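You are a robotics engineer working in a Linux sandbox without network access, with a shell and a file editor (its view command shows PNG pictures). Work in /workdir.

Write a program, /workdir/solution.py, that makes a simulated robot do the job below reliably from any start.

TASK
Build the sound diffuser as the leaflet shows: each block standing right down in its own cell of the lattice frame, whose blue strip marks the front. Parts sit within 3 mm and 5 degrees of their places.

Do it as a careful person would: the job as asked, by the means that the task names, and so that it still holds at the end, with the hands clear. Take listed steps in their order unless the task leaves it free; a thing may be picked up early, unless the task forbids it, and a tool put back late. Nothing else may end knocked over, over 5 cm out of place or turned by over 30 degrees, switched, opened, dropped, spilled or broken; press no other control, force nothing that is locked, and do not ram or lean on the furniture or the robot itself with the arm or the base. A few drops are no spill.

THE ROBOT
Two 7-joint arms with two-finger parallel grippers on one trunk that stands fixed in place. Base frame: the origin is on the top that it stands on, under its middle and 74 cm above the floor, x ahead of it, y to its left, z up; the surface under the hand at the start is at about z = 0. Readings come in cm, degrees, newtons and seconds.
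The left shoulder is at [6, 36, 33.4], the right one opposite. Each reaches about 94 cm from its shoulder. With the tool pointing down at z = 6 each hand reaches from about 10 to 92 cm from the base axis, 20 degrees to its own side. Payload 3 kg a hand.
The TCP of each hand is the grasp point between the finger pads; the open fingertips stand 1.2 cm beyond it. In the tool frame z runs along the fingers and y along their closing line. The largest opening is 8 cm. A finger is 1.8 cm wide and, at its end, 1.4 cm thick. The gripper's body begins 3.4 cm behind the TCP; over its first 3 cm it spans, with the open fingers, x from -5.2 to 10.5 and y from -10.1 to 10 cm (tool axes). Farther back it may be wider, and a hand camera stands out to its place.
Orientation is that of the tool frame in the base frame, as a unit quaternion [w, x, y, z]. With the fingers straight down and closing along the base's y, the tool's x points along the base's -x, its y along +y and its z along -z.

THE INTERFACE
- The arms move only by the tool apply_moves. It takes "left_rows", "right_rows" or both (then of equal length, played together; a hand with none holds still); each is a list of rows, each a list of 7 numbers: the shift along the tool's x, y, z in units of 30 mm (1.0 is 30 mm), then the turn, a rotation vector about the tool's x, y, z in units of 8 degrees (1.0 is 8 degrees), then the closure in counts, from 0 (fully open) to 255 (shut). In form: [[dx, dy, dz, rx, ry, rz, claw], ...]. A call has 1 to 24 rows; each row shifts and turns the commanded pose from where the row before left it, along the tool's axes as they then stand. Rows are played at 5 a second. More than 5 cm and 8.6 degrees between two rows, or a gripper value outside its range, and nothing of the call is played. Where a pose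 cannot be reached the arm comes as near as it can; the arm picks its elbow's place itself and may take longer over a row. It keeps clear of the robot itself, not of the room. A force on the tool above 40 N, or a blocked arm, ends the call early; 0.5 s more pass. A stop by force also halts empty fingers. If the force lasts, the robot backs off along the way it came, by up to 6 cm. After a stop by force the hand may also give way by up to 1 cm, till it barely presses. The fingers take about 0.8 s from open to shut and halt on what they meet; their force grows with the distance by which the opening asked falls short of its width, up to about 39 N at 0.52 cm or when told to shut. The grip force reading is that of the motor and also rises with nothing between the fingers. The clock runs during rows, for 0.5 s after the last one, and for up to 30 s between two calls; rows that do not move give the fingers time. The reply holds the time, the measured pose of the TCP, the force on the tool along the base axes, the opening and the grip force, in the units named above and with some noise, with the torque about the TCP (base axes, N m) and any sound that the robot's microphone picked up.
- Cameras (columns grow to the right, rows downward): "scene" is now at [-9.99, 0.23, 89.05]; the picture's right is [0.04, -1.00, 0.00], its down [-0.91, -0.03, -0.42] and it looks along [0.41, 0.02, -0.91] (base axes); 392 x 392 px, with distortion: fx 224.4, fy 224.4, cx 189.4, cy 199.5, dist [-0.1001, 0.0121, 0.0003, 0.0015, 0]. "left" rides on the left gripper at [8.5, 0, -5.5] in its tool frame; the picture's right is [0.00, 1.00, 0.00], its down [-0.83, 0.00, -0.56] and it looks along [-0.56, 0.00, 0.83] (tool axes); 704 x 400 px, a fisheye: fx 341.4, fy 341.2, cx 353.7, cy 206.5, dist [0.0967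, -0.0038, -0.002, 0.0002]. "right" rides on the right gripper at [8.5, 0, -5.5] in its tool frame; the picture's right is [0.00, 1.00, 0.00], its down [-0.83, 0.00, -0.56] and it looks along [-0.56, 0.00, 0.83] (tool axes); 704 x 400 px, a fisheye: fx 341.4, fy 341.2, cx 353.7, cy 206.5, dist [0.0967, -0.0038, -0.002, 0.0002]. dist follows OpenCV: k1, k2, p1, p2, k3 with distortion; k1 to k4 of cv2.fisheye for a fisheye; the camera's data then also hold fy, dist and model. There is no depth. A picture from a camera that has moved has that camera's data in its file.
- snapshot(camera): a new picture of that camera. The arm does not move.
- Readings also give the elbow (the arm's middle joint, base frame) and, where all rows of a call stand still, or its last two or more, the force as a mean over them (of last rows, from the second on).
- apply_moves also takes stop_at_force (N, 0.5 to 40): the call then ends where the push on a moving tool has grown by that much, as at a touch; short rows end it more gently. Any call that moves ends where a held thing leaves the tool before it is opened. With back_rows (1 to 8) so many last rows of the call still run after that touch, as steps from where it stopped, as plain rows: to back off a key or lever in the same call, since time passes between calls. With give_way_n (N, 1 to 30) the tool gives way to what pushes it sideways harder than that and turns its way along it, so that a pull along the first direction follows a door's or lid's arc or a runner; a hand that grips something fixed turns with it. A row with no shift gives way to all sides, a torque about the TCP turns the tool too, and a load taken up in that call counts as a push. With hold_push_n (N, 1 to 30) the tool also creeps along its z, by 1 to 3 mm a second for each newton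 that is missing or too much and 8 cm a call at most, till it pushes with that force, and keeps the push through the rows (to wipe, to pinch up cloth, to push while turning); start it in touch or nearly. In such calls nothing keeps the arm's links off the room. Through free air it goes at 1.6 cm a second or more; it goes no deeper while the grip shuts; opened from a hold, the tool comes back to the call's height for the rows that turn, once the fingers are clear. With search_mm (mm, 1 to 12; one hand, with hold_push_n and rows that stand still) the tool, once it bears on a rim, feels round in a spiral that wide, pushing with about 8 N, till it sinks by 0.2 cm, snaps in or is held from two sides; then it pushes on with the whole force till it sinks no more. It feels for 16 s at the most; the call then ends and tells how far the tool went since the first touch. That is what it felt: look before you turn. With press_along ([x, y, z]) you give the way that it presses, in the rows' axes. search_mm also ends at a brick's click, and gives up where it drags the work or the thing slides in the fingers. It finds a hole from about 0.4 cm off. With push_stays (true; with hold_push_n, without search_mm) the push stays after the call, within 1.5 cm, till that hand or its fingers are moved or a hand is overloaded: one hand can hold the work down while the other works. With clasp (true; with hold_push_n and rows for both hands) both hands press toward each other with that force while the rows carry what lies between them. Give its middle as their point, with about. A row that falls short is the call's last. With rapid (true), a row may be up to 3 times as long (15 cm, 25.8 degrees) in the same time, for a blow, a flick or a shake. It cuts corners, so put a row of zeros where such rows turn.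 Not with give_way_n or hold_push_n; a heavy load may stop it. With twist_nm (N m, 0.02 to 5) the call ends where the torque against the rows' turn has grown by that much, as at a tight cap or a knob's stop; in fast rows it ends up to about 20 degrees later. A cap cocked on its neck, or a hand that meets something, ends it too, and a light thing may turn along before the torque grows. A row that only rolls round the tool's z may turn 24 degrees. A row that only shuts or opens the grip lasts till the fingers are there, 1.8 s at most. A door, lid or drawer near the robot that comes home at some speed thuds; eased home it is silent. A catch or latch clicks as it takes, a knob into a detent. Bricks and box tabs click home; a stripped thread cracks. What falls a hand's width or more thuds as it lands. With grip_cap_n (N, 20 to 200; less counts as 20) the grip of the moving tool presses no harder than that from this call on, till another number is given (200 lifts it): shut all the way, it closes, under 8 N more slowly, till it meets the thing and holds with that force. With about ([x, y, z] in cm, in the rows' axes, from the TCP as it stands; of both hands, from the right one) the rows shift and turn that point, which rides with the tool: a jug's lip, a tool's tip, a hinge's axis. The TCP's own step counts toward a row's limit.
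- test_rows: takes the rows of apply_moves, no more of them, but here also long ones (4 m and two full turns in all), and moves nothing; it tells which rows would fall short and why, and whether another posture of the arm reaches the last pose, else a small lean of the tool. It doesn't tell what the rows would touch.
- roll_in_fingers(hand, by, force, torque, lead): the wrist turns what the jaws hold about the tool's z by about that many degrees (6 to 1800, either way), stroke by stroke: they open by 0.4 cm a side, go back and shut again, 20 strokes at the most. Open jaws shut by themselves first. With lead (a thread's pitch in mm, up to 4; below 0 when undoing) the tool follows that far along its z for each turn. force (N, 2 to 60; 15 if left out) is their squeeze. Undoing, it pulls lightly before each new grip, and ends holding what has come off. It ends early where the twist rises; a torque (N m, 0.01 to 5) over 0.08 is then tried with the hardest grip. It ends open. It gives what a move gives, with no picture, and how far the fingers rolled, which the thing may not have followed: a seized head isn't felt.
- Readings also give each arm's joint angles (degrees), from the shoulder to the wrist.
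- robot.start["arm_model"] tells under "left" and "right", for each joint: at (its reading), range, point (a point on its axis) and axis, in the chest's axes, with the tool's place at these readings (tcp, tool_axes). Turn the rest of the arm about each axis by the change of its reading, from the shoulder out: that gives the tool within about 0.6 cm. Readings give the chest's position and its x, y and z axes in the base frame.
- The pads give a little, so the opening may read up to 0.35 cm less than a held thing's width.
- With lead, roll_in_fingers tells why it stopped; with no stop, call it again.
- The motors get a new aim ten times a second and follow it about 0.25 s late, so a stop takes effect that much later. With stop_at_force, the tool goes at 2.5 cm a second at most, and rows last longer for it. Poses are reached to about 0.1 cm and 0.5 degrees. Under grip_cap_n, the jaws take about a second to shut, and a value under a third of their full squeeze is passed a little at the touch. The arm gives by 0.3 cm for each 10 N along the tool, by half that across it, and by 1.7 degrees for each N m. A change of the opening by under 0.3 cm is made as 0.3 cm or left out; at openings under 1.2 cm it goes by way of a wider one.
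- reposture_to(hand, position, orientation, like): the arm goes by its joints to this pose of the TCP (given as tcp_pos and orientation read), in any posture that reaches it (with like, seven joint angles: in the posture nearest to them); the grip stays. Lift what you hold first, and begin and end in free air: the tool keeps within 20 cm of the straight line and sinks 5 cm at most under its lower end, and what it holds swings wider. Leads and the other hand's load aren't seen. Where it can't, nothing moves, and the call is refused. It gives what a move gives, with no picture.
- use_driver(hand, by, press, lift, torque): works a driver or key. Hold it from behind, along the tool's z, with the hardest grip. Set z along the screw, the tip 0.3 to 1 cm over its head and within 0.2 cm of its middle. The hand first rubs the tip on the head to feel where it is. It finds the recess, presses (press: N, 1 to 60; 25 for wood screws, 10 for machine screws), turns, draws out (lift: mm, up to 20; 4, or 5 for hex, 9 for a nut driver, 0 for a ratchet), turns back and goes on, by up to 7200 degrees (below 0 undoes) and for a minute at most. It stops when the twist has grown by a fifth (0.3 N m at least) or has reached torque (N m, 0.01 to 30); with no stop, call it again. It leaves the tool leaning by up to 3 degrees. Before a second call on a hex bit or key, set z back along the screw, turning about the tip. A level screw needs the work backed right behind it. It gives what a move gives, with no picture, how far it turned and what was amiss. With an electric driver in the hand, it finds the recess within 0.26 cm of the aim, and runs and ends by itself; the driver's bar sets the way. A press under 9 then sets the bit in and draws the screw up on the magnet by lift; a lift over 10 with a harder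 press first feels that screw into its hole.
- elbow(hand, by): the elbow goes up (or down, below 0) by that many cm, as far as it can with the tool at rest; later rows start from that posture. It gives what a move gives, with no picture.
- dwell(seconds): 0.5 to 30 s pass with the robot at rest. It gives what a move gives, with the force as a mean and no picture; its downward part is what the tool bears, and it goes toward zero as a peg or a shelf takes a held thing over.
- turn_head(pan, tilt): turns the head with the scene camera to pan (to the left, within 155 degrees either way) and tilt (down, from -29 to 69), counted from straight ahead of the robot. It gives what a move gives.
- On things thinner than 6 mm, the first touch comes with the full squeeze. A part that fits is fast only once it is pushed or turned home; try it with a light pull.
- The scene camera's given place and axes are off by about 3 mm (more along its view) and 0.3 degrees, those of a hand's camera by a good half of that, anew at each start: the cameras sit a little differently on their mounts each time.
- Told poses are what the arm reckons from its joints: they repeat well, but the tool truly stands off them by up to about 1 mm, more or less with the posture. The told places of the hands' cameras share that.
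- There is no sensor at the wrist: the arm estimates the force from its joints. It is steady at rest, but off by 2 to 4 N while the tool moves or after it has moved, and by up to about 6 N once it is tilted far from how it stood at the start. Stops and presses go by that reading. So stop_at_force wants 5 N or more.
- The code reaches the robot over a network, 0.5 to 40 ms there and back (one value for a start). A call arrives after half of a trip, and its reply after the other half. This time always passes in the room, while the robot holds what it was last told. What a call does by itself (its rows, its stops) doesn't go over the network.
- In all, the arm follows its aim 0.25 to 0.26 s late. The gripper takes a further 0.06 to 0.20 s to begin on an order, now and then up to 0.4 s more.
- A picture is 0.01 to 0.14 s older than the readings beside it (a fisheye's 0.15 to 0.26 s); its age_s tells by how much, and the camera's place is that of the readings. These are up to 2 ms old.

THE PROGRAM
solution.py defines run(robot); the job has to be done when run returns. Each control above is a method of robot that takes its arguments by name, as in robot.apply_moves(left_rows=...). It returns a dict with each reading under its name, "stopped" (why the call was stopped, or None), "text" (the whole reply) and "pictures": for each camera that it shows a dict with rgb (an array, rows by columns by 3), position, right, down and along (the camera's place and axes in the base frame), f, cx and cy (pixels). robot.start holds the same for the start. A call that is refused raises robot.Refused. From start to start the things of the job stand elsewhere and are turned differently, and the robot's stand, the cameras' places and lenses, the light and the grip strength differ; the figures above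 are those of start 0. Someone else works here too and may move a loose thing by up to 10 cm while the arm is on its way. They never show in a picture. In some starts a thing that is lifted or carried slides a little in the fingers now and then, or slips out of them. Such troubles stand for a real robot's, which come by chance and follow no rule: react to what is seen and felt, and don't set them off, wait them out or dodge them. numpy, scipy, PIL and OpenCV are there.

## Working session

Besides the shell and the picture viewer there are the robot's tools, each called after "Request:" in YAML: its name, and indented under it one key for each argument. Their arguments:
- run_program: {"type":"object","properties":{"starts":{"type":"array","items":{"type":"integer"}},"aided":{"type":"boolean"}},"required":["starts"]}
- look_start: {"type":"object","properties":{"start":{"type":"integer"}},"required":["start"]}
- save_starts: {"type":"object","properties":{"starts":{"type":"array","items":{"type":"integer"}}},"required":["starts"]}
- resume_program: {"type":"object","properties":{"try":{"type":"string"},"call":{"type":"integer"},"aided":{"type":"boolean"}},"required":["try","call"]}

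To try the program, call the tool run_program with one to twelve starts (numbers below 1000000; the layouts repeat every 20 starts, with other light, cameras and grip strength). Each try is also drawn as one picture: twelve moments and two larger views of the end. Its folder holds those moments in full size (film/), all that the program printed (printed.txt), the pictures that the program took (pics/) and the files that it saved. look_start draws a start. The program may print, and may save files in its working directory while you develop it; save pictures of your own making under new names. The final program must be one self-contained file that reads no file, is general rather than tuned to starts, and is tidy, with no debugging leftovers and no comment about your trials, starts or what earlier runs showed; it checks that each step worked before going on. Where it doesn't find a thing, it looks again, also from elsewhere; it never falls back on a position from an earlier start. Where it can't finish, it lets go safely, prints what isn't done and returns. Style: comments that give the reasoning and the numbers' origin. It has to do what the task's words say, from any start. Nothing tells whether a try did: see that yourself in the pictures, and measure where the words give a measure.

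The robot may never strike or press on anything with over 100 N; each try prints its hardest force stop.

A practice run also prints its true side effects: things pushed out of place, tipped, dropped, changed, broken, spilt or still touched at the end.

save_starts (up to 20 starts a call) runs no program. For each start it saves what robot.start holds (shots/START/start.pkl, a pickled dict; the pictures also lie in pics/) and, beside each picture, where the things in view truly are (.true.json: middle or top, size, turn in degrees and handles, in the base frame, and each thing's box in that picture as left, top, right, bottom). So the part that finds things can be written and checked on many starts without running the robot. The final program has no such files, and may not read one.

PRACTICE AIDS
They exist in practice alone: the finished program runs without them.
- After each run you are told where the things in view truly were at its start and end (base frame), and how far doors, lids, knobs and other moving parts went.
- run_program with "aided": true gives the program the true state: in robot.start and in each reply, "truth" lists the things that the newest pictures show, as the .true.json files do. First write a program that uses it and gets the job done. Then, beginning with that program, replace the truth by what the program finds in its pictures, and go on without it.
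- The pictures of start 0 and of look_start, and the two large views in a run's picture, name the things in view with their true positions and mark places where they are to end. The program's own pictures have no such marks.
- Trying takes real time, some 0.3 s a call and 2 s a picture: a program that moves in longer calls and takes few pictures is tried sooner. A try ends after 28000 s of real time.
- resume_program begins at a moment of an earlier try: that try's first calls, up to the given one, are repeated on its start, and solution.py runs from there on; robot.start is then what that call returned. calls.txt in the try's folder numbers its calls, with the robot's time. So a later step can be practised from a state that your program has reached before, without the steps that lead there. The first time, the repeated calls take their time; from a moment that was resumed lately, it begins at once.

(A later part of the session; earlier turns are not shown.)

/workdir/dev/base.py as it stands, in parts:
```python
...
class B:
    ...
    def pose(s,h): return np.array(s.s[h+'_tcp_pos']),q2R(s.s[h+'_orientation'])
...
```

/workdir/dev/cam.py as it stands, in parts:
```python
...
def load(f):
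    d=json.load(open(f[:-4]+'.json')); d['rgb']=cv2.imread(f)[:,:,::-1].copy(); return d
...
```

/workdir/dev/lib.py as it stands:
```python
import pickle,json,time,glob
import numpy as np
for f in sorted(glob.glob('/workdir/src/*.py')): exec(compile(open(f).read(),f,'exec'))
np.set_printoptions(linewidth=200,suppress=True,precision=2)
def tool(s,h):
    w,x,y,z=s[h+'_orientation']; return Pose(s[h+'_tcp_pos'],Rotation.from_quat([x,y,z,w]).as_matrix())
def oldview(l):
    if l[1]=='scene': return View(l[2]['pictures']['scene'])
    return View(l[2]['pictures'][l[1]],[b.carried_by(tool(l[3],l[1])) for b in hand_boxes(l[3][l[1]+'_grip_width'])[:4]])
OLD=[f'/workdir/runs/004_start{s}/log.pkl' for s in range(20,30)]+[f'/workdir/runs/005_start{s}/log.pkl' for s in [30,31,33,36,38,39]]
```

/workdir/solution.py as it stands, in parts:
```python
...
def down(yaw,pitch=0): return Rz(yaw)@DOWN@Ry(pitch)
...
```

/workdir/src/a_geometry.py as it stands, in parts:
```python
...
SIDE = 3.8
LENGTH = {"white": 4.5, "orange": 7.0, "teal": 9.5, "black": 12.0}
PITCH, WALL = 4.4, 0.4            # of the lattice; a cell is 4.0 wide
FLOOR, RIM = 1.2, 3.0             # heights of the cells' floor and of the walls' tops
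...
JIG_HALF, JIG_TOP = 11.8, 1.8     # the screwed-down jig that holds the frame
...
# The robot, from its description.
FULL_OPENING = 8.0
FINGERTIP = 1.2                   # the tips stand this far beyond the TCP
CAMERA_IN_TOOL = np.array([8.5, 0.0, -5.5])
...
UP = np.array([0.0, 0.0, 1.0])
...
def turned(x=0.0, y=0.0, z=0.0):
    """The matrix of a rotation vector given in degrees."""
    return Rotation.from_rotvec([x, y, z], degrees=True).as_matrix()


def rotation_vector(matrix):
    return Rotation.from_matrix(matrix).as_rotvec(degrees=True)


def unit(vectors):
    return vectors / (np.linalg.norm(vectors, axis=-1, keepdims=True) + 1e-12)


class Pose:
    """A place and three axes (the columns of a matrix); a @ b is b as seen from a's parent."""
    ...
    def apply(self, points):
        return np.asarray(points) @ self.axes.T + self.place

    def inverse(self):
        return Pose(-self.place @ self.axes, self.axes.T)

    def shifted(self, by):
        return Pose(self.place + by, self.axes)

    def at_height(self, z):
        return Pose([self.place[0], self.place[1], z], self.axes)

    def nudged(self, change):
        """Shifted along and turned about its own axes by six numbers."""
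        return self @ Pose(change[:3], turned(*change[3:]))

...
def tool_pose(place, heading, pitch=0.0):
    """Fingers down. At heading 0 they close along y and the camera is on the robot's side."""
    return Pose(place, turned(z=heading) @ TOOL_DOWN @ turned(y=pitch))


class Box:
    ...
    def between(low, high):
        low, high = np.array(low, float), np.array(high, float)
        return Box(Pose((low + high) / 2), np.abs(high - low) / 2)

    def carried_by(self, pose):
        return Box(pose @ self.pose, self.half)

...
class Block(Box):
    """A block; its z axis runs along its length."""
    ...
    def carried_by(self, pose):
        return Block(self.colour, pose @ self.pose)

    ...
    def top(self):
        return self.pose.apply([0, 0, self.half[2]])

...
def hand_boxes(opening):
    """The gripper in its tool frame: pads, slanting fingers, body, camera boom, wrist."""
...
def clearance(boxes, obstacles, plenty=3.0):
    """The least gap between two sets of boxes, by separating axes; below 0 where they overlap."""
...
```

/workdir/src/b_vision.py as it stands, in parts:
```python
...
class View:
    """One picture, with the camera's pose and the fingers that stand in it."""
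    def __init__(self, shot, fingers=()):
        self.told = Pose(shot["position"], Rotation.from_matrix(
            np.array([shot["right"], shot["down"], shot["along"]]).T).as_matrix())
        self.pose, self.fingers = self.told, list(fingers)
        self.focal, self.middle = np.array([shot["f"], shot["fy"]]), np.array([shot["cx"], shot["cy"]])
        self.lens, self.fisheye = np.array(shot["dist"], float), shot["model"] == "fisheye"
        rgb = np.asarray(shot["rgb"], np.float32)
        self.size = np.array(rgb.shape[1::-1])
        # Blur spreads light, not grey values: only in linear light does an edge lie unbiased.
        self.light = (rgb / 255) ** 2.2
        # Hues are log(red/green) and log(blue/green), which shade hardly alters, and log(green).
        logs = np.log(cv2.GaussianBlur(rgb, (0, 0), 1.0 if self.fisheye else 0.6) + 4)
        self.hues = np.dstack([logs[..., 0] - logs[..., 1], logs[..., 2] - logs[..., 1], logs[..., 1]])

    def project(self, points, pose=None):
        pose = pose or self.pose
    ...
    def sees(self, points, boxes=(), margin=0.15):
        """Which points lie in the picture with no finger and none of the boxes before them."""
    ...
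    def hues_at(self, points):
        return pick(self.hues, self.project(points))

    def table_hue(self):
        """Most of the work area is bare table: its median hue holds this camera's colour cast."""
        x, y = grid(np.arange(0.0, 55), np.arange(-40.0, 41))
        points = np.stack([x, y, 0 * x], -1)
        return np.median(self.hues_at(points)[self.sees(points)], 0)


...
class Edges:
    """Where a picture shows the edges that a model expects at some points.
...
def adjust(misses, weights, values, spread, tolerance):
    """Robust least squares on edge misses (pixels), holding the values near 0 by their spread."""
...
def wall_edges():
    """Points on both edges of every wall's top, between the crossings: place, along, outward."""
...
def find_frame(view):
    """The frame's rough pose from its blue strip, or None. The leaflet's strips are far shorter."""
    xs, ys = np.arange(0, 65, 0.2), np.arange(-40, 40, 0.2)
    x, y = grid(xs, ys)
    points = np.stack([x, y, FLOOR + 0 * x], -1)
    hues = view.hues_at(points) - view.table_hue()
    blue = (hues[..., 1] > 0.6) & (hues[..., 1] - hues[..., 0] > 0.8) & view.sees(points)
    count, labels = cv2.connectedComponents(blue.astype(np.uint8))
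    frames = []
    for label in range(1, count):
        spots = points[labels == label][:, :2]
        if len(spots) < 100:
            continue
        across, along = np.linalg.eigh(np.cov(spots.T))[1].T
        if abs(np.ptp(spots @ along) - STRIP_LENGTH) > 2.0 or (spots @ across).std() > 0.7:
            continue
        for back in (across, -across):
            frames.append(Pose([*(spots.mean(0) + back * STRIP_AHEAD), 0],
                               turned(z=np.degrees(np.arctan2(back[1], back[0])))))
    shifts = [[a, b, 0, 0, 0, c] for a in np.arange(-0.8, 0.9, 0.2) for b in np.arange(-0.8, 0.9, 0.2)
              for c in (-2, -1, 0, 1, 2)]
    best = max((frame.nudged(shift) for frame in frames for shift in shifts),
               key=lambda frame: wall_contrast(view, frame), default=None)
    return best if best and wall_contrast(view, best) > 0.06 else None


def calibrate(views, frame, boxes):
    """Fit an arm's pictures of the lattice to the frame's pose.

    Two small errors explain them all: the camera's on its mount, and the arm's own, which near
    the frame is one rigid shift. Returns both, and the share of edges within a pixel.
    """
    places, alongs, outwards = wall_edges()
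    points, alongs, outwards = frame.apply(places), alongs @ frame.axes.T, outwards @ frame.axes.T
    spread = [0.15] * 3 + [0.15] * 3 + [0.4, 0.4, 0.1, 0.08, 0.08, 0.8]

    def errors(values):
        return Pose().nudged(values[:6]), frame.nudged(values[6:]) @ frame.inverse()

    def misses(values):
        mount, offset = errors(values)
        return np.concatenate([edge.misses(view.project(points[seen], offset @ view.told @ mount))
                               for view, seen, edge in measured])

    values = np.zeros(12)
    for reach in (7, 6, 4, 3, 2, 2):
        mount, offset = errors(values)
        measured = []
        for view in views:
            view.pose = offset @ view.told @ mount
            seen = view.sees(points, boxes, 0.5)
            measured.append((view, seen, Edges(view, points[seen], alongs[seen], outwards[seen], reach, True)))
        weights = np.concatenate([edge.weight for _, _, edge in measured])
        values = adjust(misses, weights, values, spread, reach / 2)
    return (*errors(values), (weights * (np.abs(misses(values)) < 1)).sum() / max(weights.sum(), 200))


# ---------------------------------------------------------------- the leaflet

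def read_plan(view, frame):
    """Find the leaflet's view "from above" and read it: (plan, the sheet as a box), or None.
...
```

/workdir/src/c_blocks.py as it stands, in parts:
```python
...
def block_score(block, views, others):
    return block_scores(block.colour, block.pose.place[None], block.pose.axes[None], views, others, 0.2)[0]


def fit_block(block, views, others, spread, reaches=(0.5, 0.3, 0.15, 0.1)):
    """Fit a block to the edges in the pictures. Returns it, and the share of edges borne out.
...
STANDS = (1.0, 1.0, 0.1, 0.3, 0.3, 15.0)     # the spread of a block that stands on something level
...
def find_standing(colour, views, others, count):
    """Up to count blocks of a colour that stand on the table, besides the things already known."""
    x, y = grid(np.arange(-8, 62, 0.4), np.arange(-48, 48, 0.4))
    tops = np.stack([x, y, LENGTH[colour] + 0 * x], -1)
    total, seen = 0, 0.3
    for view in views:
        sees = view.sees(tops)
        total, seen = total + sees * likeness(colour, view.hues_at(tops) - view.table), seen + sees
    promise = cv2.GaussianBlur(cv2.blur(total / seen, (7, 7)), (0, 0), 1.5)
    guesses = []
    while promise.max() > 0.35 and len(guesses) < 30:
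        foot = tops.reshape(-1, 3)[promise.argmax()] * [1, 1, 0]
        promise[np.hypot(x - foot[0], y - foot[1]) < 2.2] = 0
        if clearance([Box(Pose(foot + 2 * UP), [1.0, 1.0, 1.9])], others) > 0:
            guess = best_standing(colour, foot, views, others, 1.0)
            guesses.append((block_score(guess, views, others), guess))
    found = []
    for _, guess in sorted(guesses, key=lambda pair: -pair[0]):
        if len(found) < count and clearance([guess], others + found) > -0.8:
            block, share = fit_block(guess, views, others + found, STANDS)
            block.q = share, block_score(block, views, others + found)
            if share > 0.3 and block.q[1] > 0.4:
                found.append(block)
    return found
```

```bash
cd /workdir && cat > dev/u2.py <<'E'
exec(open('/workdir/dev/lib.py').read())
for fn in OLD:
    L=pickle.load(open(fn,'rb'))
    S=[l for l in L if l[0] in('side','mid')]
    V=[oldview(l) for l in S]
    for v in V: v.table=v.table_hue()
    f=find_frame(V[1]); plan,sheet=read_plan(oldview([l for l in L if l[0]=='leaf'][0]),f)
    if '005' in fn:
      for h in ('left','right'):
        m,o,q=calibrate([oldview(l) for l in L if l[1]==h and l[0] in('mid','lat')],f,[])
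        for v,l in zip(V,S):
            if l[1]==h: v.pose=o@v.told@m
    T={}
    for l in L:
        for t in l[2]['truth']: T[tuple(t['centre'])]=t
    others=[sheet,Box(f@Pose([0,0,RIM/2]),[9,9,RIM/2]),Box.between([-10,-3,0],[8.3,3,10.5]),Box.between([-10,-3,0],[3,3,80])]+[Box(Pose([3,36*s,15]),[10,8,15]) for s in (1,-1)]
    t0=time.time(); out=[]
    for c in ('teal','orange','black','white'):
        B=find_standing(c,V,others,6); others+=B
        for b in B:
            tt=min((t for t in T.values() if t['name'].startswith(c)),key=lambda t:np.linalg.norm(b.pose.place-t['centre']))
            e=np.linalg.norm((b.pose.place-tt['centre'])[:2]); ey=(b.pose.heading-tt['yaw']+45)%90-45
            out.append((c,e,ey,*b.q,b.pose.place))
    good=[o for o in out if o[1]<1.2]
    print(fn[-10:-8],len(T),len(good),'maxerr %.2f %.1f'%(max(o[1] for o in good),max(abs(o[2]) for o in good)),
      ' '.join('%s%d %.2f/%.2f'%(c[0],sum(o[0]==c for o in good),min([o[3] for o in good if o[0]==c],default=0),min([o[4] for o in good if o[0]==c],default=0)) for c in LENGTH),'t %.1f'%(time.time()-t0),*['%s %.2f %.2f %s'%(o[0],o[3],o[4],o[5].round()) for o in out if o[1]>=1.2])
E
python3 dev/u2.py
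```

```text
20 16 16 maxerr 0.51 4.5 w4 0.60/0.56 o4 0.46/0.62 t4 0.47/0.70 b4 0.50/0.76 t 12.6 white 0.50 0.47 [ 32. -35.   2.]
21 16 12 maxerr 0.63 43.0 w4 0.48/0.70 o0 0.00/0.00 t4 0.60/0.63 b4 0.43/0.56 t 14.1 orange 0.47 0.46 [ -8. -16.   4.] orange 0.43 0.44 [-8. 16.  3.] orange 0.53 0.41 [-8. -9.  3.] orange 0.42 0.43 [-8.  9.  4.] black 0.33 0.42 [44. 21.  6.] white 0.51 0.51 [ 41. -40.   2.] white 0.50 0.43 [ 48. -38.   2.]
22 16 12 maxerr 0.24 4.7 w4 0.59/0.73 o0 0.00/0.00 t4 0.69/0.72 b4 0.70/0.73 t 12.0 orange 0.63 0.44 [-8.  8.  3.] orange 0.51 0.45 [-8. 15.  4.] orange 0.51 0.46 [ -9. -11.   3.] orange 0.52 0.46 [ -9. -17.   4.] orange 0.47 0.44 [-9. 19.  4.] orange 0.45 0.41 [-8. -6.  4.] black 0.48 0.45 [41. 26.  6.] black 0.49 0.48 [42. 19.  6.] white 0.46 0.47 [ 41. -37.   2.] white 0.54 0.42 [ 48. -40.   2.]
23 16 12 maxerr 0.63 4.0 w4 0.54/0.61 o0 0.00/0.00 t4 0.56/0.67 b4 0.75/0.72 t 15.3 orange 0.31 0.40 [ -8. -14.   4.] orange 0.32 0.41 [ -8. -18.   3.] orange 0.45 0.40 [-9.  9.  3.] orange 0.39 0.41 [-9. 19.  4.] orange 0.30 0.40 [-8. -8.  3.] black 0.41 0.49 [42. 20.  6.] white 0.36 0.45 [ 41. -40.   2.] white 0.30 0.42 [53. 14.  2.]
24 16 12 maxerr 0.39 3.4 w4 0.40/0.80 o0 0.00/0.00 t4 0.62/0.59 b4 0.66/0.58 t 13.5 orange 0.51 0.47 [ -8. -14.   3.] orange 0.59 0.44 [-8. -8.  4.] orange 0.53 0.41 [-8.  8.  3.] orange 0.48 0.43 [-8. 17.  3.] orange 0.45 0.41 [-8. 13.  3.] black 0.31 0.42 [42. 16.  6.] white 0.40 0.47 [ 41. -33.   2.]
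25 16 12 maxerr 0.49 5.0 w4 0.51/0.70 o0 0.00/0.00 t4 0.61/0.58 b4 0.71/0.68 t 11.9 orange 0.53 0.47 [ -8. -14.   4.] orange 0.44 0.44 [ -8. -10.   3.] orange 0.39 0.43 [-8.  9.  3.] orange 0.31 0.43 [-8. 16.  4.] white 0.38 0.52 [ 41. -40.   2.]
26 16 12 maxerr 0.20 5.3 w4 0.63/0.79 o0 0.00/0.00 t4 0.72/0.70 b4 0.78/0.79 t 10.3 orange 0.54 0.45 [-8. -8.  4.] orange 0.51 0.46 [ -9. -16.   4.] orange 0.42 0.44 [-8. 14.  4.] orange 0.39 0.43 [-8.  7.  3.] black 0.42 0.41 [ 45. -32.   6.] white 0.56 0.48 [ 41. -42.   2.] white 0.45 0.45 [ 48. -42.   2.]
27 16 12 maxerr 0.53 7.5 w4 0.45/0.58 o0 0.00/0.00 t4 0.46/0.68 b4 0.52/0.68 t 10.5 orange 0.40 0.44 [ -8. -18.   4.] orange 0.53 0.44 [-9.  5.  4.] orange 0.46 0.43 [-8. 16.  3.] orange 0.49 0.42 [-8. 19.  4.] orange 0.42 0.42 [ -8. -14.   3.] orange 0.47 0.43 [-8. 10.  3.] white 0.52 0.47 [ 41. -40.   2.] white 0.48 0.41 [ 48. -40.   2.]
28 16 12 maxerr 0.48 5.8 w4 0.44/0.51 o0 0.00/0.00 t4 0.47/0.66 b4 0.60/0.65 t 12.5 orange 0.48 0.46 [ -8. -18.   4.] orange 0.48 0.44 [-8. -6.  3.] orange 0.45 0.43 [ -8. -12.   4.] orange 0.39 0.41 [-9. 13.  3.] black 0.30 0.50 [43. 18.  6.] white 0.52 0.46 [ 41. -38.   2.]
29 16 12 maxerr 0.33 2.0 w4 0.66/0.79 o0 0.00/0.00 t4 0.75/0.71 b4 0.64/0.64 t 13.6 orange 0.56 0.44 [-8.  8.  4.] orange 0.55 0.47 [-9.  5.  4.] orange 0.54 0.45 [-8. 15.  3.] orange 0.43 0.44 [ -8. -11.   4.] orange 0.46 0.45 [ -8. -14.   3.] orange 0.41 0.42 [ -8. -18.   3.] black 0.33 0.46 [ 50. -11.   6.] white 0.55 0.52 [ 41. -28.   2.] white 0.34 0.51 [ 53. -40.   2.]
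30 16 15 maxerr 0.28 1.6 w4 0.72/0.79 o3 0.92/0.81 t4 0.84/0.71 b4 0.83/0.71 t 15.2 white 0.48 0.56 [ 36. -36.   2.]
31 16 12 maxerr 0.47 1.6 w4 0.72/0.84 o0 0.00/0.00 t4 0.82/0.70 b4 0.87/0.63 t 12.2 orange 0.53 0.44 [ -9. -15.   3.] orange 0.56 0.43 [ -9. -11.   4.] orange 0.49 0.43 [ -9. -18.   3.] orange 0.41 0.41 [-8.  9.  3.] orange 0.49 0.45 [-9. -7.  3.] orange 0.38 0.43 [-9. 16.  4.] black 0.39 0.43 [ 51. -20.   6.] white 0.47 0.48 [ 41. -40.   2.]
33 16 12 maxerr 0.28 2.3 w4 0.63/0.84 o0 0.00/0.00 t4 0.83/0.65 b4 0.89/0.76 t 13.0 orange 0.43 0.43 [ -9. -12.   4.] orange 0.35 0.43 [ -9. -17.   3.] orange 0.38 0.42 [-9. 16.  4.] orange 0.45 0.42 [-8. 12.  4.] orange 0.38 0.42 [-9. -6.  4.] white 0.44 0.51 [ 41. -35.   2.]
36 16 14 maxerr 0.19 3.4 w4 0.77/0.84 o2 0.85/0.83 t4 0.69/0.73 b4 0.93/0.73 t 13.4 white 0.51 0.58 [ 36. -36.   2.] white 0.34 0.47 [ 49. -44.   2.]
38 16 12 maxerr 0.38 1.9 w4 0.73/0.84 o0 0.00/0.00 t4 0.89/0.72 b4 0.89/0.79 t 10.2 orange 0.45 0.46 [ -9. -15.   4.] orange 0.56 0.45 [-9. -5.  3.] orange 0.53 0.44 [ -9. -19.   4.] orange 0.35 0.42 [-8.  9.  4.] orange 0.42 0.41 [-8. 14.  3.] orange 0.39 0.44 [-9.  5.  3.] black 0.37 0.47 [ 38. -34.   6.] black 0.44 0.48 [ 42. -24.   6.] white 0.51 0.40 [ 42. -41.   2.]
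39 16 15 maxerr 0.61 2.0 w4 0.69/0.82 o3 0.90/0.78 t4 0.75/0.77 b4 0.84/0.69 t 11.1 black 0.30 0.41 [39. 21.  6.] black 0.38 0.43 [39. 16.  6.] white 0.33 0.54 [ 36. -32.   2.] white 0.45 0.51 [ 36. -35.   2.]
```

```bash
cd /workdir && ls runs | head -30; grep -h -i "fall short\|reach" runs/*/printed.txt | cut -c1-500 | head -8
```

```text
002_start1
003_start0
004_start20
004_start21
004_start22
004_start23
004_start24
004_start25
004_start26
004_start27
004_start28
004_start29
005_start30
005_start31
005_start33
005_start36
005_start38
005_start39
{'stopped': None, 'text': "left hand would fall short: row 1 (row 1: the arm would meet the robot's body; short by 5.6 cm and 10.0 degrees; another posture of the arm reaches the last pose)", 'left hand would fall short': "row 1 (row 1: the arm would meet the robot's body; short by 5.6 cm and 10.0 degrees; another posture of the arm reaches the last pose)", 'pictures': {}}
```

```bash
cd /workdir && python3 - <<'E'
s=open('src/b_vision.py').read()
s=s.replace("""        self.hues = np.dstack([logs[..., 0] - logs[..., 1], logs[..., 2] - logs[..., 1], logs[..., 1]])
""","""        self.hues = np.dstack([logs[..., 0] - logs[..., 1], logs[..., 2] - logs[..., 1], logs[..., 1]])
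        self.table = None                 # the table's hue in this camera, once it is known
""")
s=s.replace("hues = view.hues_at(points) - view.table_hue()","hues = view.hues_at(points) - view.table")
s=s.replace('''def calibrate(views''','''def lattice_edges(view, frame, boxes, reach):
    """The points of the walls' edges that a picture can show, and where it does show them."""
    places, alongs, outwards = wall_edges()
    seen = view.sees(frame.apply(places), boxes, 0.4)
    return places[seen], Edges(view, frame.apply(places[seen]), alongs[seen] @ frame.axes.T,
                               outwards[seen] @ frame.axes.T, reach, walls=True)


def frame_as_seen(view, frame, boxes):
    """The frame's pose in this very picture: an arm's error changes by some 0.5 mm with its posture."""
    values = np.zeros(6)
    for reach in (3, 2):
        places, edges = lattice_edges(view, frame.nudged(values), boxes, reach)
        values = adjust(lambda change: edges.misses(view.project(frame.nudged(change).apply(places))),
                        edges.weight, values, [0.05, 0.05, 0.03, 0.03, 0.03, 0.15], 1.0)
    return frame.nudged(values)


def calibrate(views''')
old=s[s.index("    places, alongs, outwards = wall_edges()\n    points, alongs"):s.index("# ---------------------------------------------------------------- the leaflet")]
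new='''    spread = [0.15] * 3 + [0.15] * 3 + [0.4, 0.4, 0.1, 0.08, 0.08, 0.8]

    def errors(values):
        return Pose().nudged(values[:6]), frame.nudged(values[6:]) @ frame.inverse()

    def misses(values):
        mount, offset = errors(values)
        return np.concatenate([edges.misses(view.project(frame.apply(places), offset @ view.told @ mount))
                               for view, (places, edges) in zip(views, measured)])

    values = np.zeros(12)
    for reach in (7, 6, 4, 3, 2, 2):
        mount, offset = errors(values)
        for view in views:
            view.pose = offset @ view.told @ mount
        measured = [lattice_edges(view, frame, boxes, reach) for view in views]
        weights = np.concatenate([edges.weight for _, edges in measured])
        values = adjust(misses, weights, values, spread, reach / 2)
    return (*errors(values), (weights * (np.abs(misses(values)) < 1)).sum() / max(weights.sum(), 200))


'''
s=s.replace(old,new)
open('src/b_vision.py','w').write(s)
s=open('src/c_blocks.py').read()
s=s.replace("""    promise = cv2.GaussianBlur(cv2.blur(total / seen, (7, 7)), (0, 0), 1.5)
""","""    # A top is a patch of its colour, not a wide field of it like the floor beyond the table.
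    promise = cv2.GaussianBlur(cv2.blur(total / seen, (7, 7)), (0, 0), 1.5) - cv2.blur(total / seen, (31, 31))
""").replace("promise.max() > 0.35 and len(guesses) < 30","promise.max() > 0.25 and len(guesses) < 24").replace("np.arange(-8, 62, 0.4)","np.arange(-6, 62, 0.4)")
s=s.replace("""            block.q = share, block_score(block, views, others + found)
            if share > 0.3 and block.q[1] > 0.4:
""","""            block.q = share, block_score(block, views, others + found) #DEV
            if share * block_score(block, views, others + found) > 0.36:
""")
open('src/c_blocks.py','w').write(s)
s=open('src/a_geometry.py').read()
s=s.replace('''def unit(vectors):''','''def wrapped(angle):
    return (angle + 180) % 360 - 180


def unit(vectors):''')
open('src/a_geometry.py','w').write(s)
E
cat > src/d_arm.py <<'E'

# ---------------------------------------------------------------- the arms

class Trouble(Exception):
    """A step went wrong in a way that another look and another try may mend."""


class Arm:
    """One arm, with its gripper and its camera. Its poses are corrected by its calibration."""

    def __init__(self, robot, name):
        self.robot, self.name, self.side = robot, name, 1 if name == "left" else -1
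        self.readings, self.claw = robot.start, 0
        self.mount, self.offset, self.table = Pose(), Pose(), None

    def read(self, what):
        return self.readings[f"{self.name}_{what}"]

    @property
    def pose(self):
        w, x, y, z = self.read("orientation")
        return self.offset @ Pose(self.read("tcp_pos"), Rotation.from_quat([x, y, z, w]).as_matrix())

    @property
    def opening(self):
        return self.read("grip_width")

    def bearing(self, pose):
        return np.degrees(np.arctan2(pose.place[1] - SHOULDER[1] * self.side, pose.place[0] - SHOULDER[0]))

    def wrist(self, pose):
        """About how far the last joint stands from the middle of its range (-209 to 119) there."""
        return wrapped(pose.heading - self.bearing(pose) + 45 * self.side)

    def between(self, start, goal, stride=3.5, swing=8.0):
        """Poses on the straight way to a goal, turning the way round that the wrist allows."""
        turn = self.wrist(goal) - self.wrist(start) + wrapped(self.bearing(goal) - self.bearing(start))
        rest = rotation_vector(start.axes.T @ turned(z=-turn) @ goal.axes)
        shift = goal.place - start.place
        count = 1 + int(max(np.linalg.norm(shift) / stride, (abs(turn) + np.linalg.norm(rest)) / swing))
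        return [Pose(start.place + part * shift, turned(z=part * turn) @ start.axes @ turned(*part * rest))
                for part in np.arange(1, count + 1) / count]

    def rows(self, poses):
        steps = [last.inverse() @ pose for last, pose in zip([self.pose, *poses], poses)]
        return {f"{self.name}_rows": [[*map(float, step.place / 3), *map(float, rotation_vector(step.axes) / 8),
                                       self.claw] for step in steps]}

    def reaches(self, route):
        poses = [pose for start, goal in zip([self.pose, *route], route)
                 for pose in self.between(start, goal, 30.0, 70.0)]
        reply = self.robot.test_rows(**self.rows(poses))
        note("test", reply["text"][:200]) #DEV
        return "row " not in reply["text"]

    def move(self, goal, feel=None, stride=3.5):
        """Go straight to a pose; with feel, only till a touch of that force. Tells if it got through."""
        while True:
            poses = self.between(self.pose, goal, stride)
            self.readings = self.robot.apply_moves(**self.rows(poses[:24]),
                                                   **({"stop_at_force": feel} if feel else {}))
            note("move", self.name, goal.place, round(goal.heading), "err", (self.pose.place - goal.place) * 10, rotation_vector(self.pose.axes @ goal.axes.T), self.read("ft_force"), self.opening, self.readings["stopped"]) #DEV
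            if self.readings["stopped"] or len(poses) <= 24:
                return not self.readings["stopped"]

    def follow(self, route):
        for goal in route:
            if not self.move(goal):
                raise Trouble(self.readings["stopped"])
            if np.linalg.norm(self.pose.place - goal.place) > 1.5:
                raise Trouble("the arm fell short")

    def grip(self, opening):
        self.claw = round(255 * (1 - opening / FULL_OPENING))
        self.readings = self.robot.apply_moves(**{f"{self.name}_rows": [[0] * 6 + [self.claw]]})
        note("grip", opening, self.opening, self.read("gripper_force"), self.read("ft_force"), self.readings["stopped"]) #DEV

    def look(self):
        # A picture is up to 0.26 s older than the pose that comes with it, so the arm rests first.
        self.readings = self.robot.dwell(seconds=0.7)
        view = View(self.robot.snapshot(camera=self.name)["pictures"][self.name],
                    [box.carried_by(self.pose) for box in hand_boxes(self.opening)[:4]])
        view.pose = self.offset @ view.told @ self.mount
        if self.table is None:
            self.table = view.table_hue()
        view.table = self.table
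        note("look", self.name, (self.pose.inverse() @ self.offset @ view.told).place) #DEV
        return view


def camera_pose(place, heading, pitch=0.0):
    """The tool's pose that brings its camera to a place. At a pitch of 34 that looks straight down."""
    return tool_pose(place, heading, pitch) @ Pose(-CAMERA_IN_TOOL)
E
cat > src/e_job.py <<'E'

# ---------------------------------------------------------------- the job

HEADINGS = (0, 90, 180, 270)


class GiveUp(Exception):
    """The job cannot be finished."""


class Job:
    def __init__(self, robot):
        self.robot = robot
        self.arms = [Arm(robot, "left"), Arm(robot, "right")]
        self.frame = self.plan = None
        # The camera's mast with its clamp, and the arms' feet.
        self.fixed = [Box.between([-6, -3, 0], [8.3, 3, 10.5]), Box.between([-10, -2.5, 0], [4, 2.5, 80]),
                      *(Box(Pose([3, SHOULDER[1] * side, 15]), [10, 8, 15]) for side in (1, -1))]
        self.loose, self.placed = [], {}

    def obstacles(self, but=None):
        return [box for box in [*self.fixed, *self.loose, *self.placed.values()] if box is not but]

    def seated(self, cell, frame=None):
        """The block that belongs in a cell, where it belongs."""
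        colour = self.plan[cell]
        middle = [(1.5 - cell[0]) * PITCH, (1.5 - cell[1]) * PITCH, FLOOR + LENGTH[colour] / 2]
        return Block(colour, (frame or self.frame) @ Pose(middle))

    # ------------------------------------------------------------ getting about

    def route(self, arm, goal, held=None):
        """Up, across and down: the lowest way on which the hand and its load keep 1.5 cm clear."""
        start, obstacles = arm.pose, self.obstacles()
        shape = hand_boxes(arm.opening) + ([held] if held else [])
        for height in np.arange(max(start.place[2], goal.place[2]), 46, 1.5):
            first, last = start.at_height(height), goal.at_height(height)
            corners = [Pose([a.place[0], b.place[1], height], c.axes)
                       for a, b in ((start, goal), (goal, start)) for c in (start, goal)]
            for way in [[first, last]] + [[first, corner, last] for corner in corners]:
                poses = (pose for a, b in zip(way, way[1:]) for pose in arm.between(a, b, 2.0))
                if all(clearance([box.carried_by(pose) for box in shape], obstacles, 1.5) >= 1.5 for pose in poses):
                    return way[height < start.place[2] + 0.1:] + [goal] * int(height > goal.place[2] + 0.1)
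        raise Trouble("no clear way")

    def park(self, arm):
        spot = tool_pose([38, 40 * arm.side, 38], 0)
        if np.linalg.norm(arm.pose.place - spot.place) > 3:
            arm.follow([arm.pose.at_height(30), spot])

    def take_turn(self, arm):
        for other in self.arms:
            if other is not arm:
                self.park(other)

    def look_from(self, arm, goal):
        self.take_turn(arm)
        arm.follow(self.route(arm, goal))
        return arm.look()

    # ------------------------------------------------------------ getting to know the scene

    def prepare(self):
        for arm in self.arms:
            arm.follow([arm.pose.at_height(38)])
        surveys = []
        for arm in self.arms:
            side = arm.side
            views = [self.look_from(arm, camera_pose([30, y * side, 43], -90 * side, 25)) for y in (26, 8)]
            if self.frame is None:
                self.frame = find_frame(views[1])
                self.fixed += [Box(self.frame @ Pose(UP * RIM / 2), [2 * PITCH + WALL / 2] * 2 + [RIM / 2]),
                               Box(self.frame @ Pose(UP * JIG_TOP / 2), [JIG_HALF, JIG_HALF, JIG_TOP / 2])]
            near = [self.look_from(arm, self.frame @ camera_pose([x, y * side, 22], heading * side))
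                    for x, y, heading in ((0, 12, -90), (-11, 0, 0), (-4, -9, 50), (11, 0, -180))]
            arm.mount, arm.offset, share = calibrate([views[1], *near], self.frame, [])
            note("calib", arm.mount.place, rotation_vector(arm.mount.axes), arm.offset.apply(self.frame.place) - self.frame.place, rotation_vector(arm.offset.axes), share) #DEV
            for view in views:
                view.pose = arm.offset @ view.told @ arm.mount
            surveys += views
        self.plan, sheet = read_plan(self.look_from(arm, self.frame @ camera_pose([3, -12, 30], 0)), self.frame)
        self.fixed.append(sheet)
        self.find_loose(surveys)

    def find_loose(self, views):
        self.loose = []
        for colour in ("teal", "orange", "black", "white"):
            wanted = 4 - sum(block.colour == colour for block in self.placed.values())
            if wanted:
                self.loose += find_standing(colour, views, self.obstacles(), wanted)
        note("loose", [(b.colour[0], b.pose.place[:2].round(1).tolist(), np.round(b.q, 2).tolist()) for b in self.loose]) #DEV

    def survey(self):
        views = [self.look_from(arm, camera_pose([30, y * arm.side, 43], -90 * arm.side, 25))
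                 for arm in self.arms for y in (26, 8)]
        self.find_loose(views)

    # ------------------------------------------------------------ choosing

    def holds(self, arm, block, depth, opening):
        """The four ways to hold an upright block by its top, the best first: (merit, pose)."""
        ways, obstacles = [], self.obstacles(but=block)
        for heading in HEADINGS:
            pose = tool_pose(block.top - UP * depth, block.pose.heading + heading)
            room = clearance([box.carried_by(pose) for box in hand_boxes(opening)], obstacles, 1.0)
            if room > 0.25 and abs(arm.wrist(pose)) < 150:
                ways.append((room - (arm.wrist(pose) / 250) ** 2, pose))
        return sorted(ways, key=lambda way: -way[0])

    def choose(self, colour):
        options = []
        for block, arm, depth in itertools.product(self.loose, self.arms, (0.6,)):
            if block.colour != colour:
                continue
            across = min(0, block.pose.place[1] * arm.side) / 10
            for merit, pose in self.holds(arm, block, depth, 5.2):
                for cell in self.plan:
                    if self.plan[cell] == colour and cell not in self.placed:
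                        for more, goal in self.holds(arm, self.seated(cell), depth, 4.8):
                            busy = 0.3 * (arm.pose.place[2] < 36)
                            options.append((merit + more + across + busy, arm, block, pose, cell, goal))
        for _, arm, block, pose, cell, goal in sorted(options, key=lambda option: -option[0]):
            self.take_turn(arm)
            if arm.reaches([pose.at_height(22), pose, pose.at_height(22), goal.at_height(22), goal]):
                note("choose", arm.name, colour, block.pose.place, round(pose.heading), cell, round(goal.heading), _) #DEV
                return arm, block, pose, cell, goal
        raise Trouble("no block can be taken")

    # ------------------------------------------------------------ taking

    def sight(self, arm, block):
        """Look at a loose block, and bring its pose up to date."""
        view, others = arm.look(), self.obstacles(but=block)
        fitted, share = fit_block(block, [view], others, STANDS)
        score = block_score(fitted, [view], others)
        note("sight", (fitted.pose.place - block.pose.place) * 10, rotation_vector(block.pose.axes.T @ fitted.pose.axes), round(share, 2), round(score, 2)) #DEV
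        if share < 0.4 or score < 0.25:
            raise Trouble("the block is not where it was")
        block.pose = fitted.pose

    def take(self, arm, block, pose):
        """Grip a block. Returns it as it sits in the tool's frame."""
        hold = block.pose.inverse() @ pose
        arm.grip(FULL_OPENING)
        arm.follow(self.route(arm, pose.at_height(max(16.0, pose.place[2] + 7))))
        self.sight(arm, block)
        arm.grip(5.2)
        arm.follow([(block.pose @ hold).shifted(UP * 2.8)])
        self.sight(arm, block)
        arm.follow([(block.pose @ hold).shifted(UP * 2.3)])
        if not arm.move(block.pose @ hold, feel=8):
            raise Trouble("the fingers met something")
        arm.grip(0)
        if not SIDE - 0.45 < arm.opening < SIDE + 0.15:
            raise Trouble("the fingers did not close on the block")
        self.loose.remove(block)
        return block.carried_by(arm.pose.inverse())

    # ------------------------------------------------------------ setting in

    def measure(self, arm, held, cell):
        """The block in the tool's frame, and the tool's pose that would seat it in a cell."""
        view = arm.look()
        block, share = fit_block(held.carried_by(arm.pose), [view], self.obstacles(), (0.3, 0.3, 0.3, 2, 2, 1))
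        frame = frame_as_seen(view, self.frame, [block, *self.loose, *self.placed.values()])
        new = block.carried_by(arm.pose.inverse())
        note("measure", "held", new.pose.place, "chg", (new.pose.place - held.pose.place) * 10, rotation_vector(new.pose.axes @ held.pose.axes.T), round(share, 2), round(block_score(block, [view], self.obstacles()), 2), "frame", (frame.place - self.frame.place) * 10, rotation_vector(frame.axes @ self.frame.axes.T)) #DEV
        seat = self.seated(cell, frame).pose
        return new, Pose(seat.place, seat.axes @ np.round(seat.axes.T @ block.pose.axes)) @ new.pose.inverse()

    def set_in(self, arm, held, cell, goal):
        around = [block.top[2] for other, block in self.placed.items()
                  if max(abs(other[0] - cell[0]), abs(other[1] - cell[1])) == 1]
        arm.follow(self.route(arm, goal.shifted(UP * (max([RIM, *around]) + 1.6 - FLOOR)), held))
        for attempt in range(5):
            held, goal = self.measure(arm, held, cell)
            arm.move(goal.at_height(arm.pose.place[2]))
            arm.move(goal.shifted(UP * (RIM + 0.4 - FLOOR)), feel=8)
            held, goal = self.measure(arm, held, cell)
            arm.move(goal.shifted(UP * (RIM + 0.3 - FLOOR)), feel=8)
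            arm.move(goal.shifted(UP * -1.5), feel=7, stride=0.3)
            foot = held.carried_by(arm.pose).foot
            note("foot", foot, (foot - self.seated(cell).foot) * 10) #DEV
            if foot[2] < RIM - 0.8:
                break
            arm.follow([arm.pose.shifted(UP * 1.0)])
        else:
            raise GiveUp("jam")
        arm.grip(4.8)
        self.placed[cell] = self.seated(cell)
        arm.follow([arm.pose.shifted(UP * 4.5)])
        view = arm.look()
        block, share = fit_block(self.placed[cell], [view], self.obstacles(but=self.placed[cell]), (0.2, 0.2, 0.5, 1, 1, 3))
        note("placed", (block.top - self.placed[cell].top) * 10, block.lean, share) #DEV

    def build(self):
        troubles = 0
        for colour in LENGTH:
            while any(self.plan[cell] == colour and cell not in self.placed for cell in self.plan):
                try:
                    arm, block, pose, cell, goal = self.choose(colour)
                    self.set_in(arm, self.take(arm, block, pose), cell, goal)
                except Trouble as trouble:
                    note("TROUBLE", trouble) #DEV
                    troubles += 1
                    if troubles > 3:
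                        raise GiveUp(str(trouble))
                    for arm in self.arms:
                        if arm.claw == 255:
                            arm.look()
                            arm.grip(5.0)
                    self.survey()


def run(robot):
    job = Job(robot)
    try:
        job.prepare()
        job.build()
    except GiveUp as reason:
        print("Not done:", reason)
    for arm in job.arms:
        job.park(arm)
E
sed -i 's/^FULL_OPENING = 8.0/SHOULDER = (6.0, 36.0)\nFULL_OPENING = 8.0/' src/a_geometry.py
cat > dev/wrap.py <<'E'

# ===== DEV WRAPPER
import pickle as _pk, time as _tm, traceback as _tb
np.set_printoptions(linewidth=300, suppress=True, precision=2)
_LOG = []; _CALLS = []
def note(*a):
    _LOG.append("%3d %6.1f " % (len(_CALLS), _T[0]) + " ".join(("%.2f" % x) if isinstance(x, (float, np.floating)) else str(x) for x in a))
_T = [0.0]
class _Rec:
    def __init__(s, r): s._r = r; s.start = r.start; s.Refused = r.Refused; s.tr = {}
    def __getattr__(s, name):
        def f(**k):
            try: r = getattr(s._r, name)(**k)
            except s.Refused as e:
                _CALLS.append((name, k, None)); note("REFUSED", name, e); raise
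            _T[0] = r.get("time_s", _T[0])
            keep = {a: b for a, b in r.items() if a not in ("pictures", "truth")}
            keep["pictures"] = {c: {a: (cv2.imencode(".png", np.asarray(b))[1] if a == "rgb" else b) for a, b in p.items()} for c, p in r.get("pictures", {}).items()}
            if name == "snapshot": keep["truth"] = r.get("truth")
            _CALLS.append((name, k, keep))
            snd = [l for l in str(r.get("text", "")).split("\n") if "sound" in l or "heard" in l or "thud" in l]
            if snd: note("SOUND", snd)
            return r
        return f
_run = run
def run(robot):
    t = _tm.process_time()
    try: _run(_Rec(robot))
    except Exception:
        note("CRASH", _tb.format_exc()); print(_LOG[-1][-600:])
    open("notes.txt", "w").write("\n".join(_LOG) + "\n")
    _pk.dump(({a: b for a, b in robot.start.items() if a != "pictures"}, _CALLS), open("calls.pkl", "wb"))
    print("cpu %d robot %d calls %d troubles %d" % (_tm.process_time() - t, _T[0], len(_CALLS), sum("TROUBLE" in l for l in _LOG)))
E
cat > dev/build.py <<'E'
import glob,sys
src="\n".join(open(f).read() for f in sorted(glob.glob('/workdir/src/*.py')))
if len(sys.argv)>1 and sys.argv[1]=='final':
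    src="".join(l for l in src.splitlines(True) if not l.rstrip().endswith('#DEV'))
else: src+=open('/workdir/dev/wrap.py').read()
compile(src,'solution.py','exec'); open('/workdir/solution.py','w').write(src); print(len(src.splitlines()),'lines')
E
python3 dev/build.py; sed -i 's/f=find_frame(V\[1\])/f=find_frame(V[1])/; s/for fn in OLD:/for fn in OLD[10:]:/' dev/u2.py; python3 dev/u2.py
```

```text
919 lines
30 16 16 maxerr 0.28 1.6 w4 0.72/0.79 o4 0.91/0.76 t4 0.83/0.71 b4 0.84/0.71 t 12.3
31 16 16 maxerr 0.48 2.1 w4 0.72/0.84 o4 0.83/0.72 t4 0.82/0.69 b4 0.89/0.74 t 11.1
33 16 16 maxerr 0.28 2.3 w4 0.63/0.84 o4 0.85/0.77 t4 0.83/0.65 b4 0.89/0.75 t 10.9
36 16 16 maxerr 0.19 3.4 w4 0.77/0.84 o4 0.83/0.83 t4 0.69/0.73 b4 0.93/0.73 t 10.6
38 16 16 maxerr 0.38 1.9 w4 0.73/0.84 o4 0.89/0.70 t4 0.89/0.72 b4 0.89/0.79 t 10.1
39 16 16 maxerr 0.61 2.0 w4 0.69/0.82 o4 0.66/0.75 t4 0.75/0.77 b4 0.84/0.69 t 11.3
```

Request:
run_program:
  starts: [30]
  aided: true

```text
start 30: the program ran to its end; ended at 6 s after 4 calls; force stops 0; side effects: none; picture: runs/006_start30/film.png
truly, at the start (base frame, cm): white block middle [22.2, 28.6, 2.3], turned -106.0 degrees; white block middle [14.9, 16.6, 2.3], turned -73.0 degrees; white block middle [21.0, -13.9, 2.3], turned -89.0 degrees; white block middle [11.9, -17.2, 2.3], turned -106.0 degrees; orange block middle [29.7, 24.5, 3.5], turned -100.0 degrees; orange block middle [26.0, 18.4, 3.5], turned -83.0 degrees; orange block middle [28.7, -13.0, 3.5], turned -89.0 degrees; orange block middle [27.9, -19.3, 3.5], turned -80.0 degrees; teal block middle [36.3, 24.7, 4.8], turned -96.0 degrees; teal block middle [34.3, 18.1, 4.8], turned -92.0 degrees; teal block middle [34.9, -13.3, 4.8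], turned -80.0 degrees; teal block middle [35.0, -23.2, 4.8], turned -89.0 degrees; black block middle [42.5, 27.9, 6.0], turned -72.0 degrees; black block middle [40.4, 18.7, 6.0], turned -76.0 degrees; black block middle [42.9, -12.9, 6.0], turned 32.0 degrees; black block middle [45.9, -22.2, 6.0], turned -116.0 degrees
truly, at the end (base frame, cm): white block middle [22.2, 28.6, 2.3], turned -106.0 degrees; white block middle [14.9, 16.6, 2.3], turned -73.0 degrees; white block middle [21.0, -13.9, 2.3], turned -89.0 degrees; white block middle [11.9, -17.2, 2.3], turned -106.0 degrees; orange block middle [29.7, 24.5, 3.5], turned -100.0 degrees; orange block middle [26.0, 18.4, 3.5], turned -83.0 degrees; orange block middle [28.7, -13.0, 3.5], turned -89.0 degrees; orange block middle [27.9, -19.3, 3.5], turned -80.0 degrees; teal block middle [36.3, 24.7, 4.8], turned -96.0 degrees; teal block middle [34.3, 18.1, 4.8], turned -92.0 degrees; teal block middle [34.9, -13.3, 4.8], turned -80.0 degrees; teal block middle [35.0, -23.2, 4.8], turned -89.0 degrees; black block middle [42.5, 27.9, 6.0], turned -72.0 degrees; black block middle [40.4, 18.7, 6.0], turned -76.0 degrees; black block middle [42.9, -12.9, 6.0], turned 32.0 degrees; black block middle [45.9, -22.2, 6.0], turned -116.0 degrees
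ile "solution.py", line 732, in prepare
    views = [self.look_from(arm, camera_pose([30, y * side, 43], -90 * side, 25)) for y in (26, 8)]
             ~~~~~~~~~~~~~~^^^^^^^^^^^^^^^^^^^^^^^^^^^^^^^^^^^^^^^^^^^^^^^^^^^^^^
  File "solution.py", line 721, in look_from
    arm.follow(self.route(arm, goal))
               ~~~~~~~~~~^^^^^^^^^^^
  File "solution.py", line 706, in route
    return way[height < start.place[2] + 0.1:] + [goal] * int(height > goal.place[2] + 0.1)
           ~~~^^^^^^^^^^^^^^^^^^^^^^^^^^^^^^^^
TypeError: slice indices must be integers or None or have an __index__ method

cpu 0 robot 6 calls 4 troubles 0
```

```bash
cd /workdir && python3 - <<'E'
s=open('src/e_job.py').read()
s=s.replace("return way[height < start.place[2] + 0.1:] + [goal] * int(height > goal.place[2] + 0.1)","return [*way, goal]")
open('src/e_job.py','w').write(s)
s=open('src/d_arm.py').read()
s=s.replace("""        for goal in route:
            if not self.move(goal):""","""        for goal in route:
            if goal is not route[-1] and np.linalg.norm(goal.apply(np.eye(3) * 5) - self.pose.apply(np.eye(3) * 5)) < 0.5:
                continue
            if not self.move(goal):""")
open('src/d_arm.py','w').write(s)
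E
python3 dev/build.py
```

```text
921 lines
```

Request:
run_program:
  starts: [30]
  aided: true

```text
start 30: the program ran to its end; ended at 247 s after 646 calls; force stops 0; side effects: none; picture: runs/007_start30/film.png
truly, at the start (base frame, cm): white block middle [22.2, 28.6, 2.3], turned -106.0 degrees; white block middle [14.9, 16.6, 2.3], turned -73.0 degrees; white block middle [21.0, -13.9, 2.3], turned -89.0 degrees; white block middle [11.9, -17.2, 2.3], turned -106.0 degrees; orange block middle [29.7, 24.5, 3.5], turned -100.0 degrees; orange block middle [26.0, 18.4, 3.5], turned -83.0 degrees; orange block middle [28.7, -13.0, 3.5], turned -89.0 degrees; orange block middle [27.9, -19.3, 3.5], turned -80.0 degrees; teal block middle [36.3, 24.7, 4.8], turned -96.0 degrees; teal block middle [34.3, 18.1, 4.8], turned -92.0 degrees; teal block middle [34.9, -13.3, 4.8], turned -80.0 degrees; teal block middle [35.0, -23.2, 4.8], turned -89.0 degrees; black block middle [42.5, 27.9, 6.0], turned -72.0 degrees; black block middle [40.4, 18.7, 6.0], turned -76.0 degrees; black block middle [42.9, -12.9, 6.0], turned 32.0 degrees; black block middle [45.9, -22.2, 6.0], turned -116.0 degrees
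truly, at the end (base frame, cm): white block middle [22.2, 28.6, 2.3], turned -106.0 degrees; white block middle [14.9, 16.6, 2.3], turned -73.0 degrees; white block middle [21.0, -13.9, 2.3], turned -89.0 degrees; white block middle [11.9, -17.2, 2.3], turned -106.0 degrees; orange block middle [29.7, 24.5, 3.5], turned -100.0 degrees; orange block middle [26.0, 18.4, 3.5], turned -83.0 degrees; orange block middle [28.7, -13.0, 3.5], turned -89.0 degrees; orange block middle [27.9, -19.3, 3.5], turned -80.0 degrees; teal block middle [36.3, 24.7, 4.8], turned -96.0 degrees; teal block middle [34.3, 18.1, 4.8], turned -92.0 degrees; teal block middle [34.9, -13.3, 4.8], turned -80.0 degrees; teal block middle [35.0, -23.2, 4.8], turned -89.0 degrees; black block middle [42.5, 27.9, 6.0], turned -72.0 degrees; black block middle [40.4, 18.7, 6.0], turned -76.0 degrees; black block middle [42.9, -12.9, 6.0], turned 32.0 degrees; black block middle [45.9, -22.2, 6.0], turned -116.0 degrees
Not done: no block can be taken
cpu 54 robot 242 calls 646 troubles 4
```

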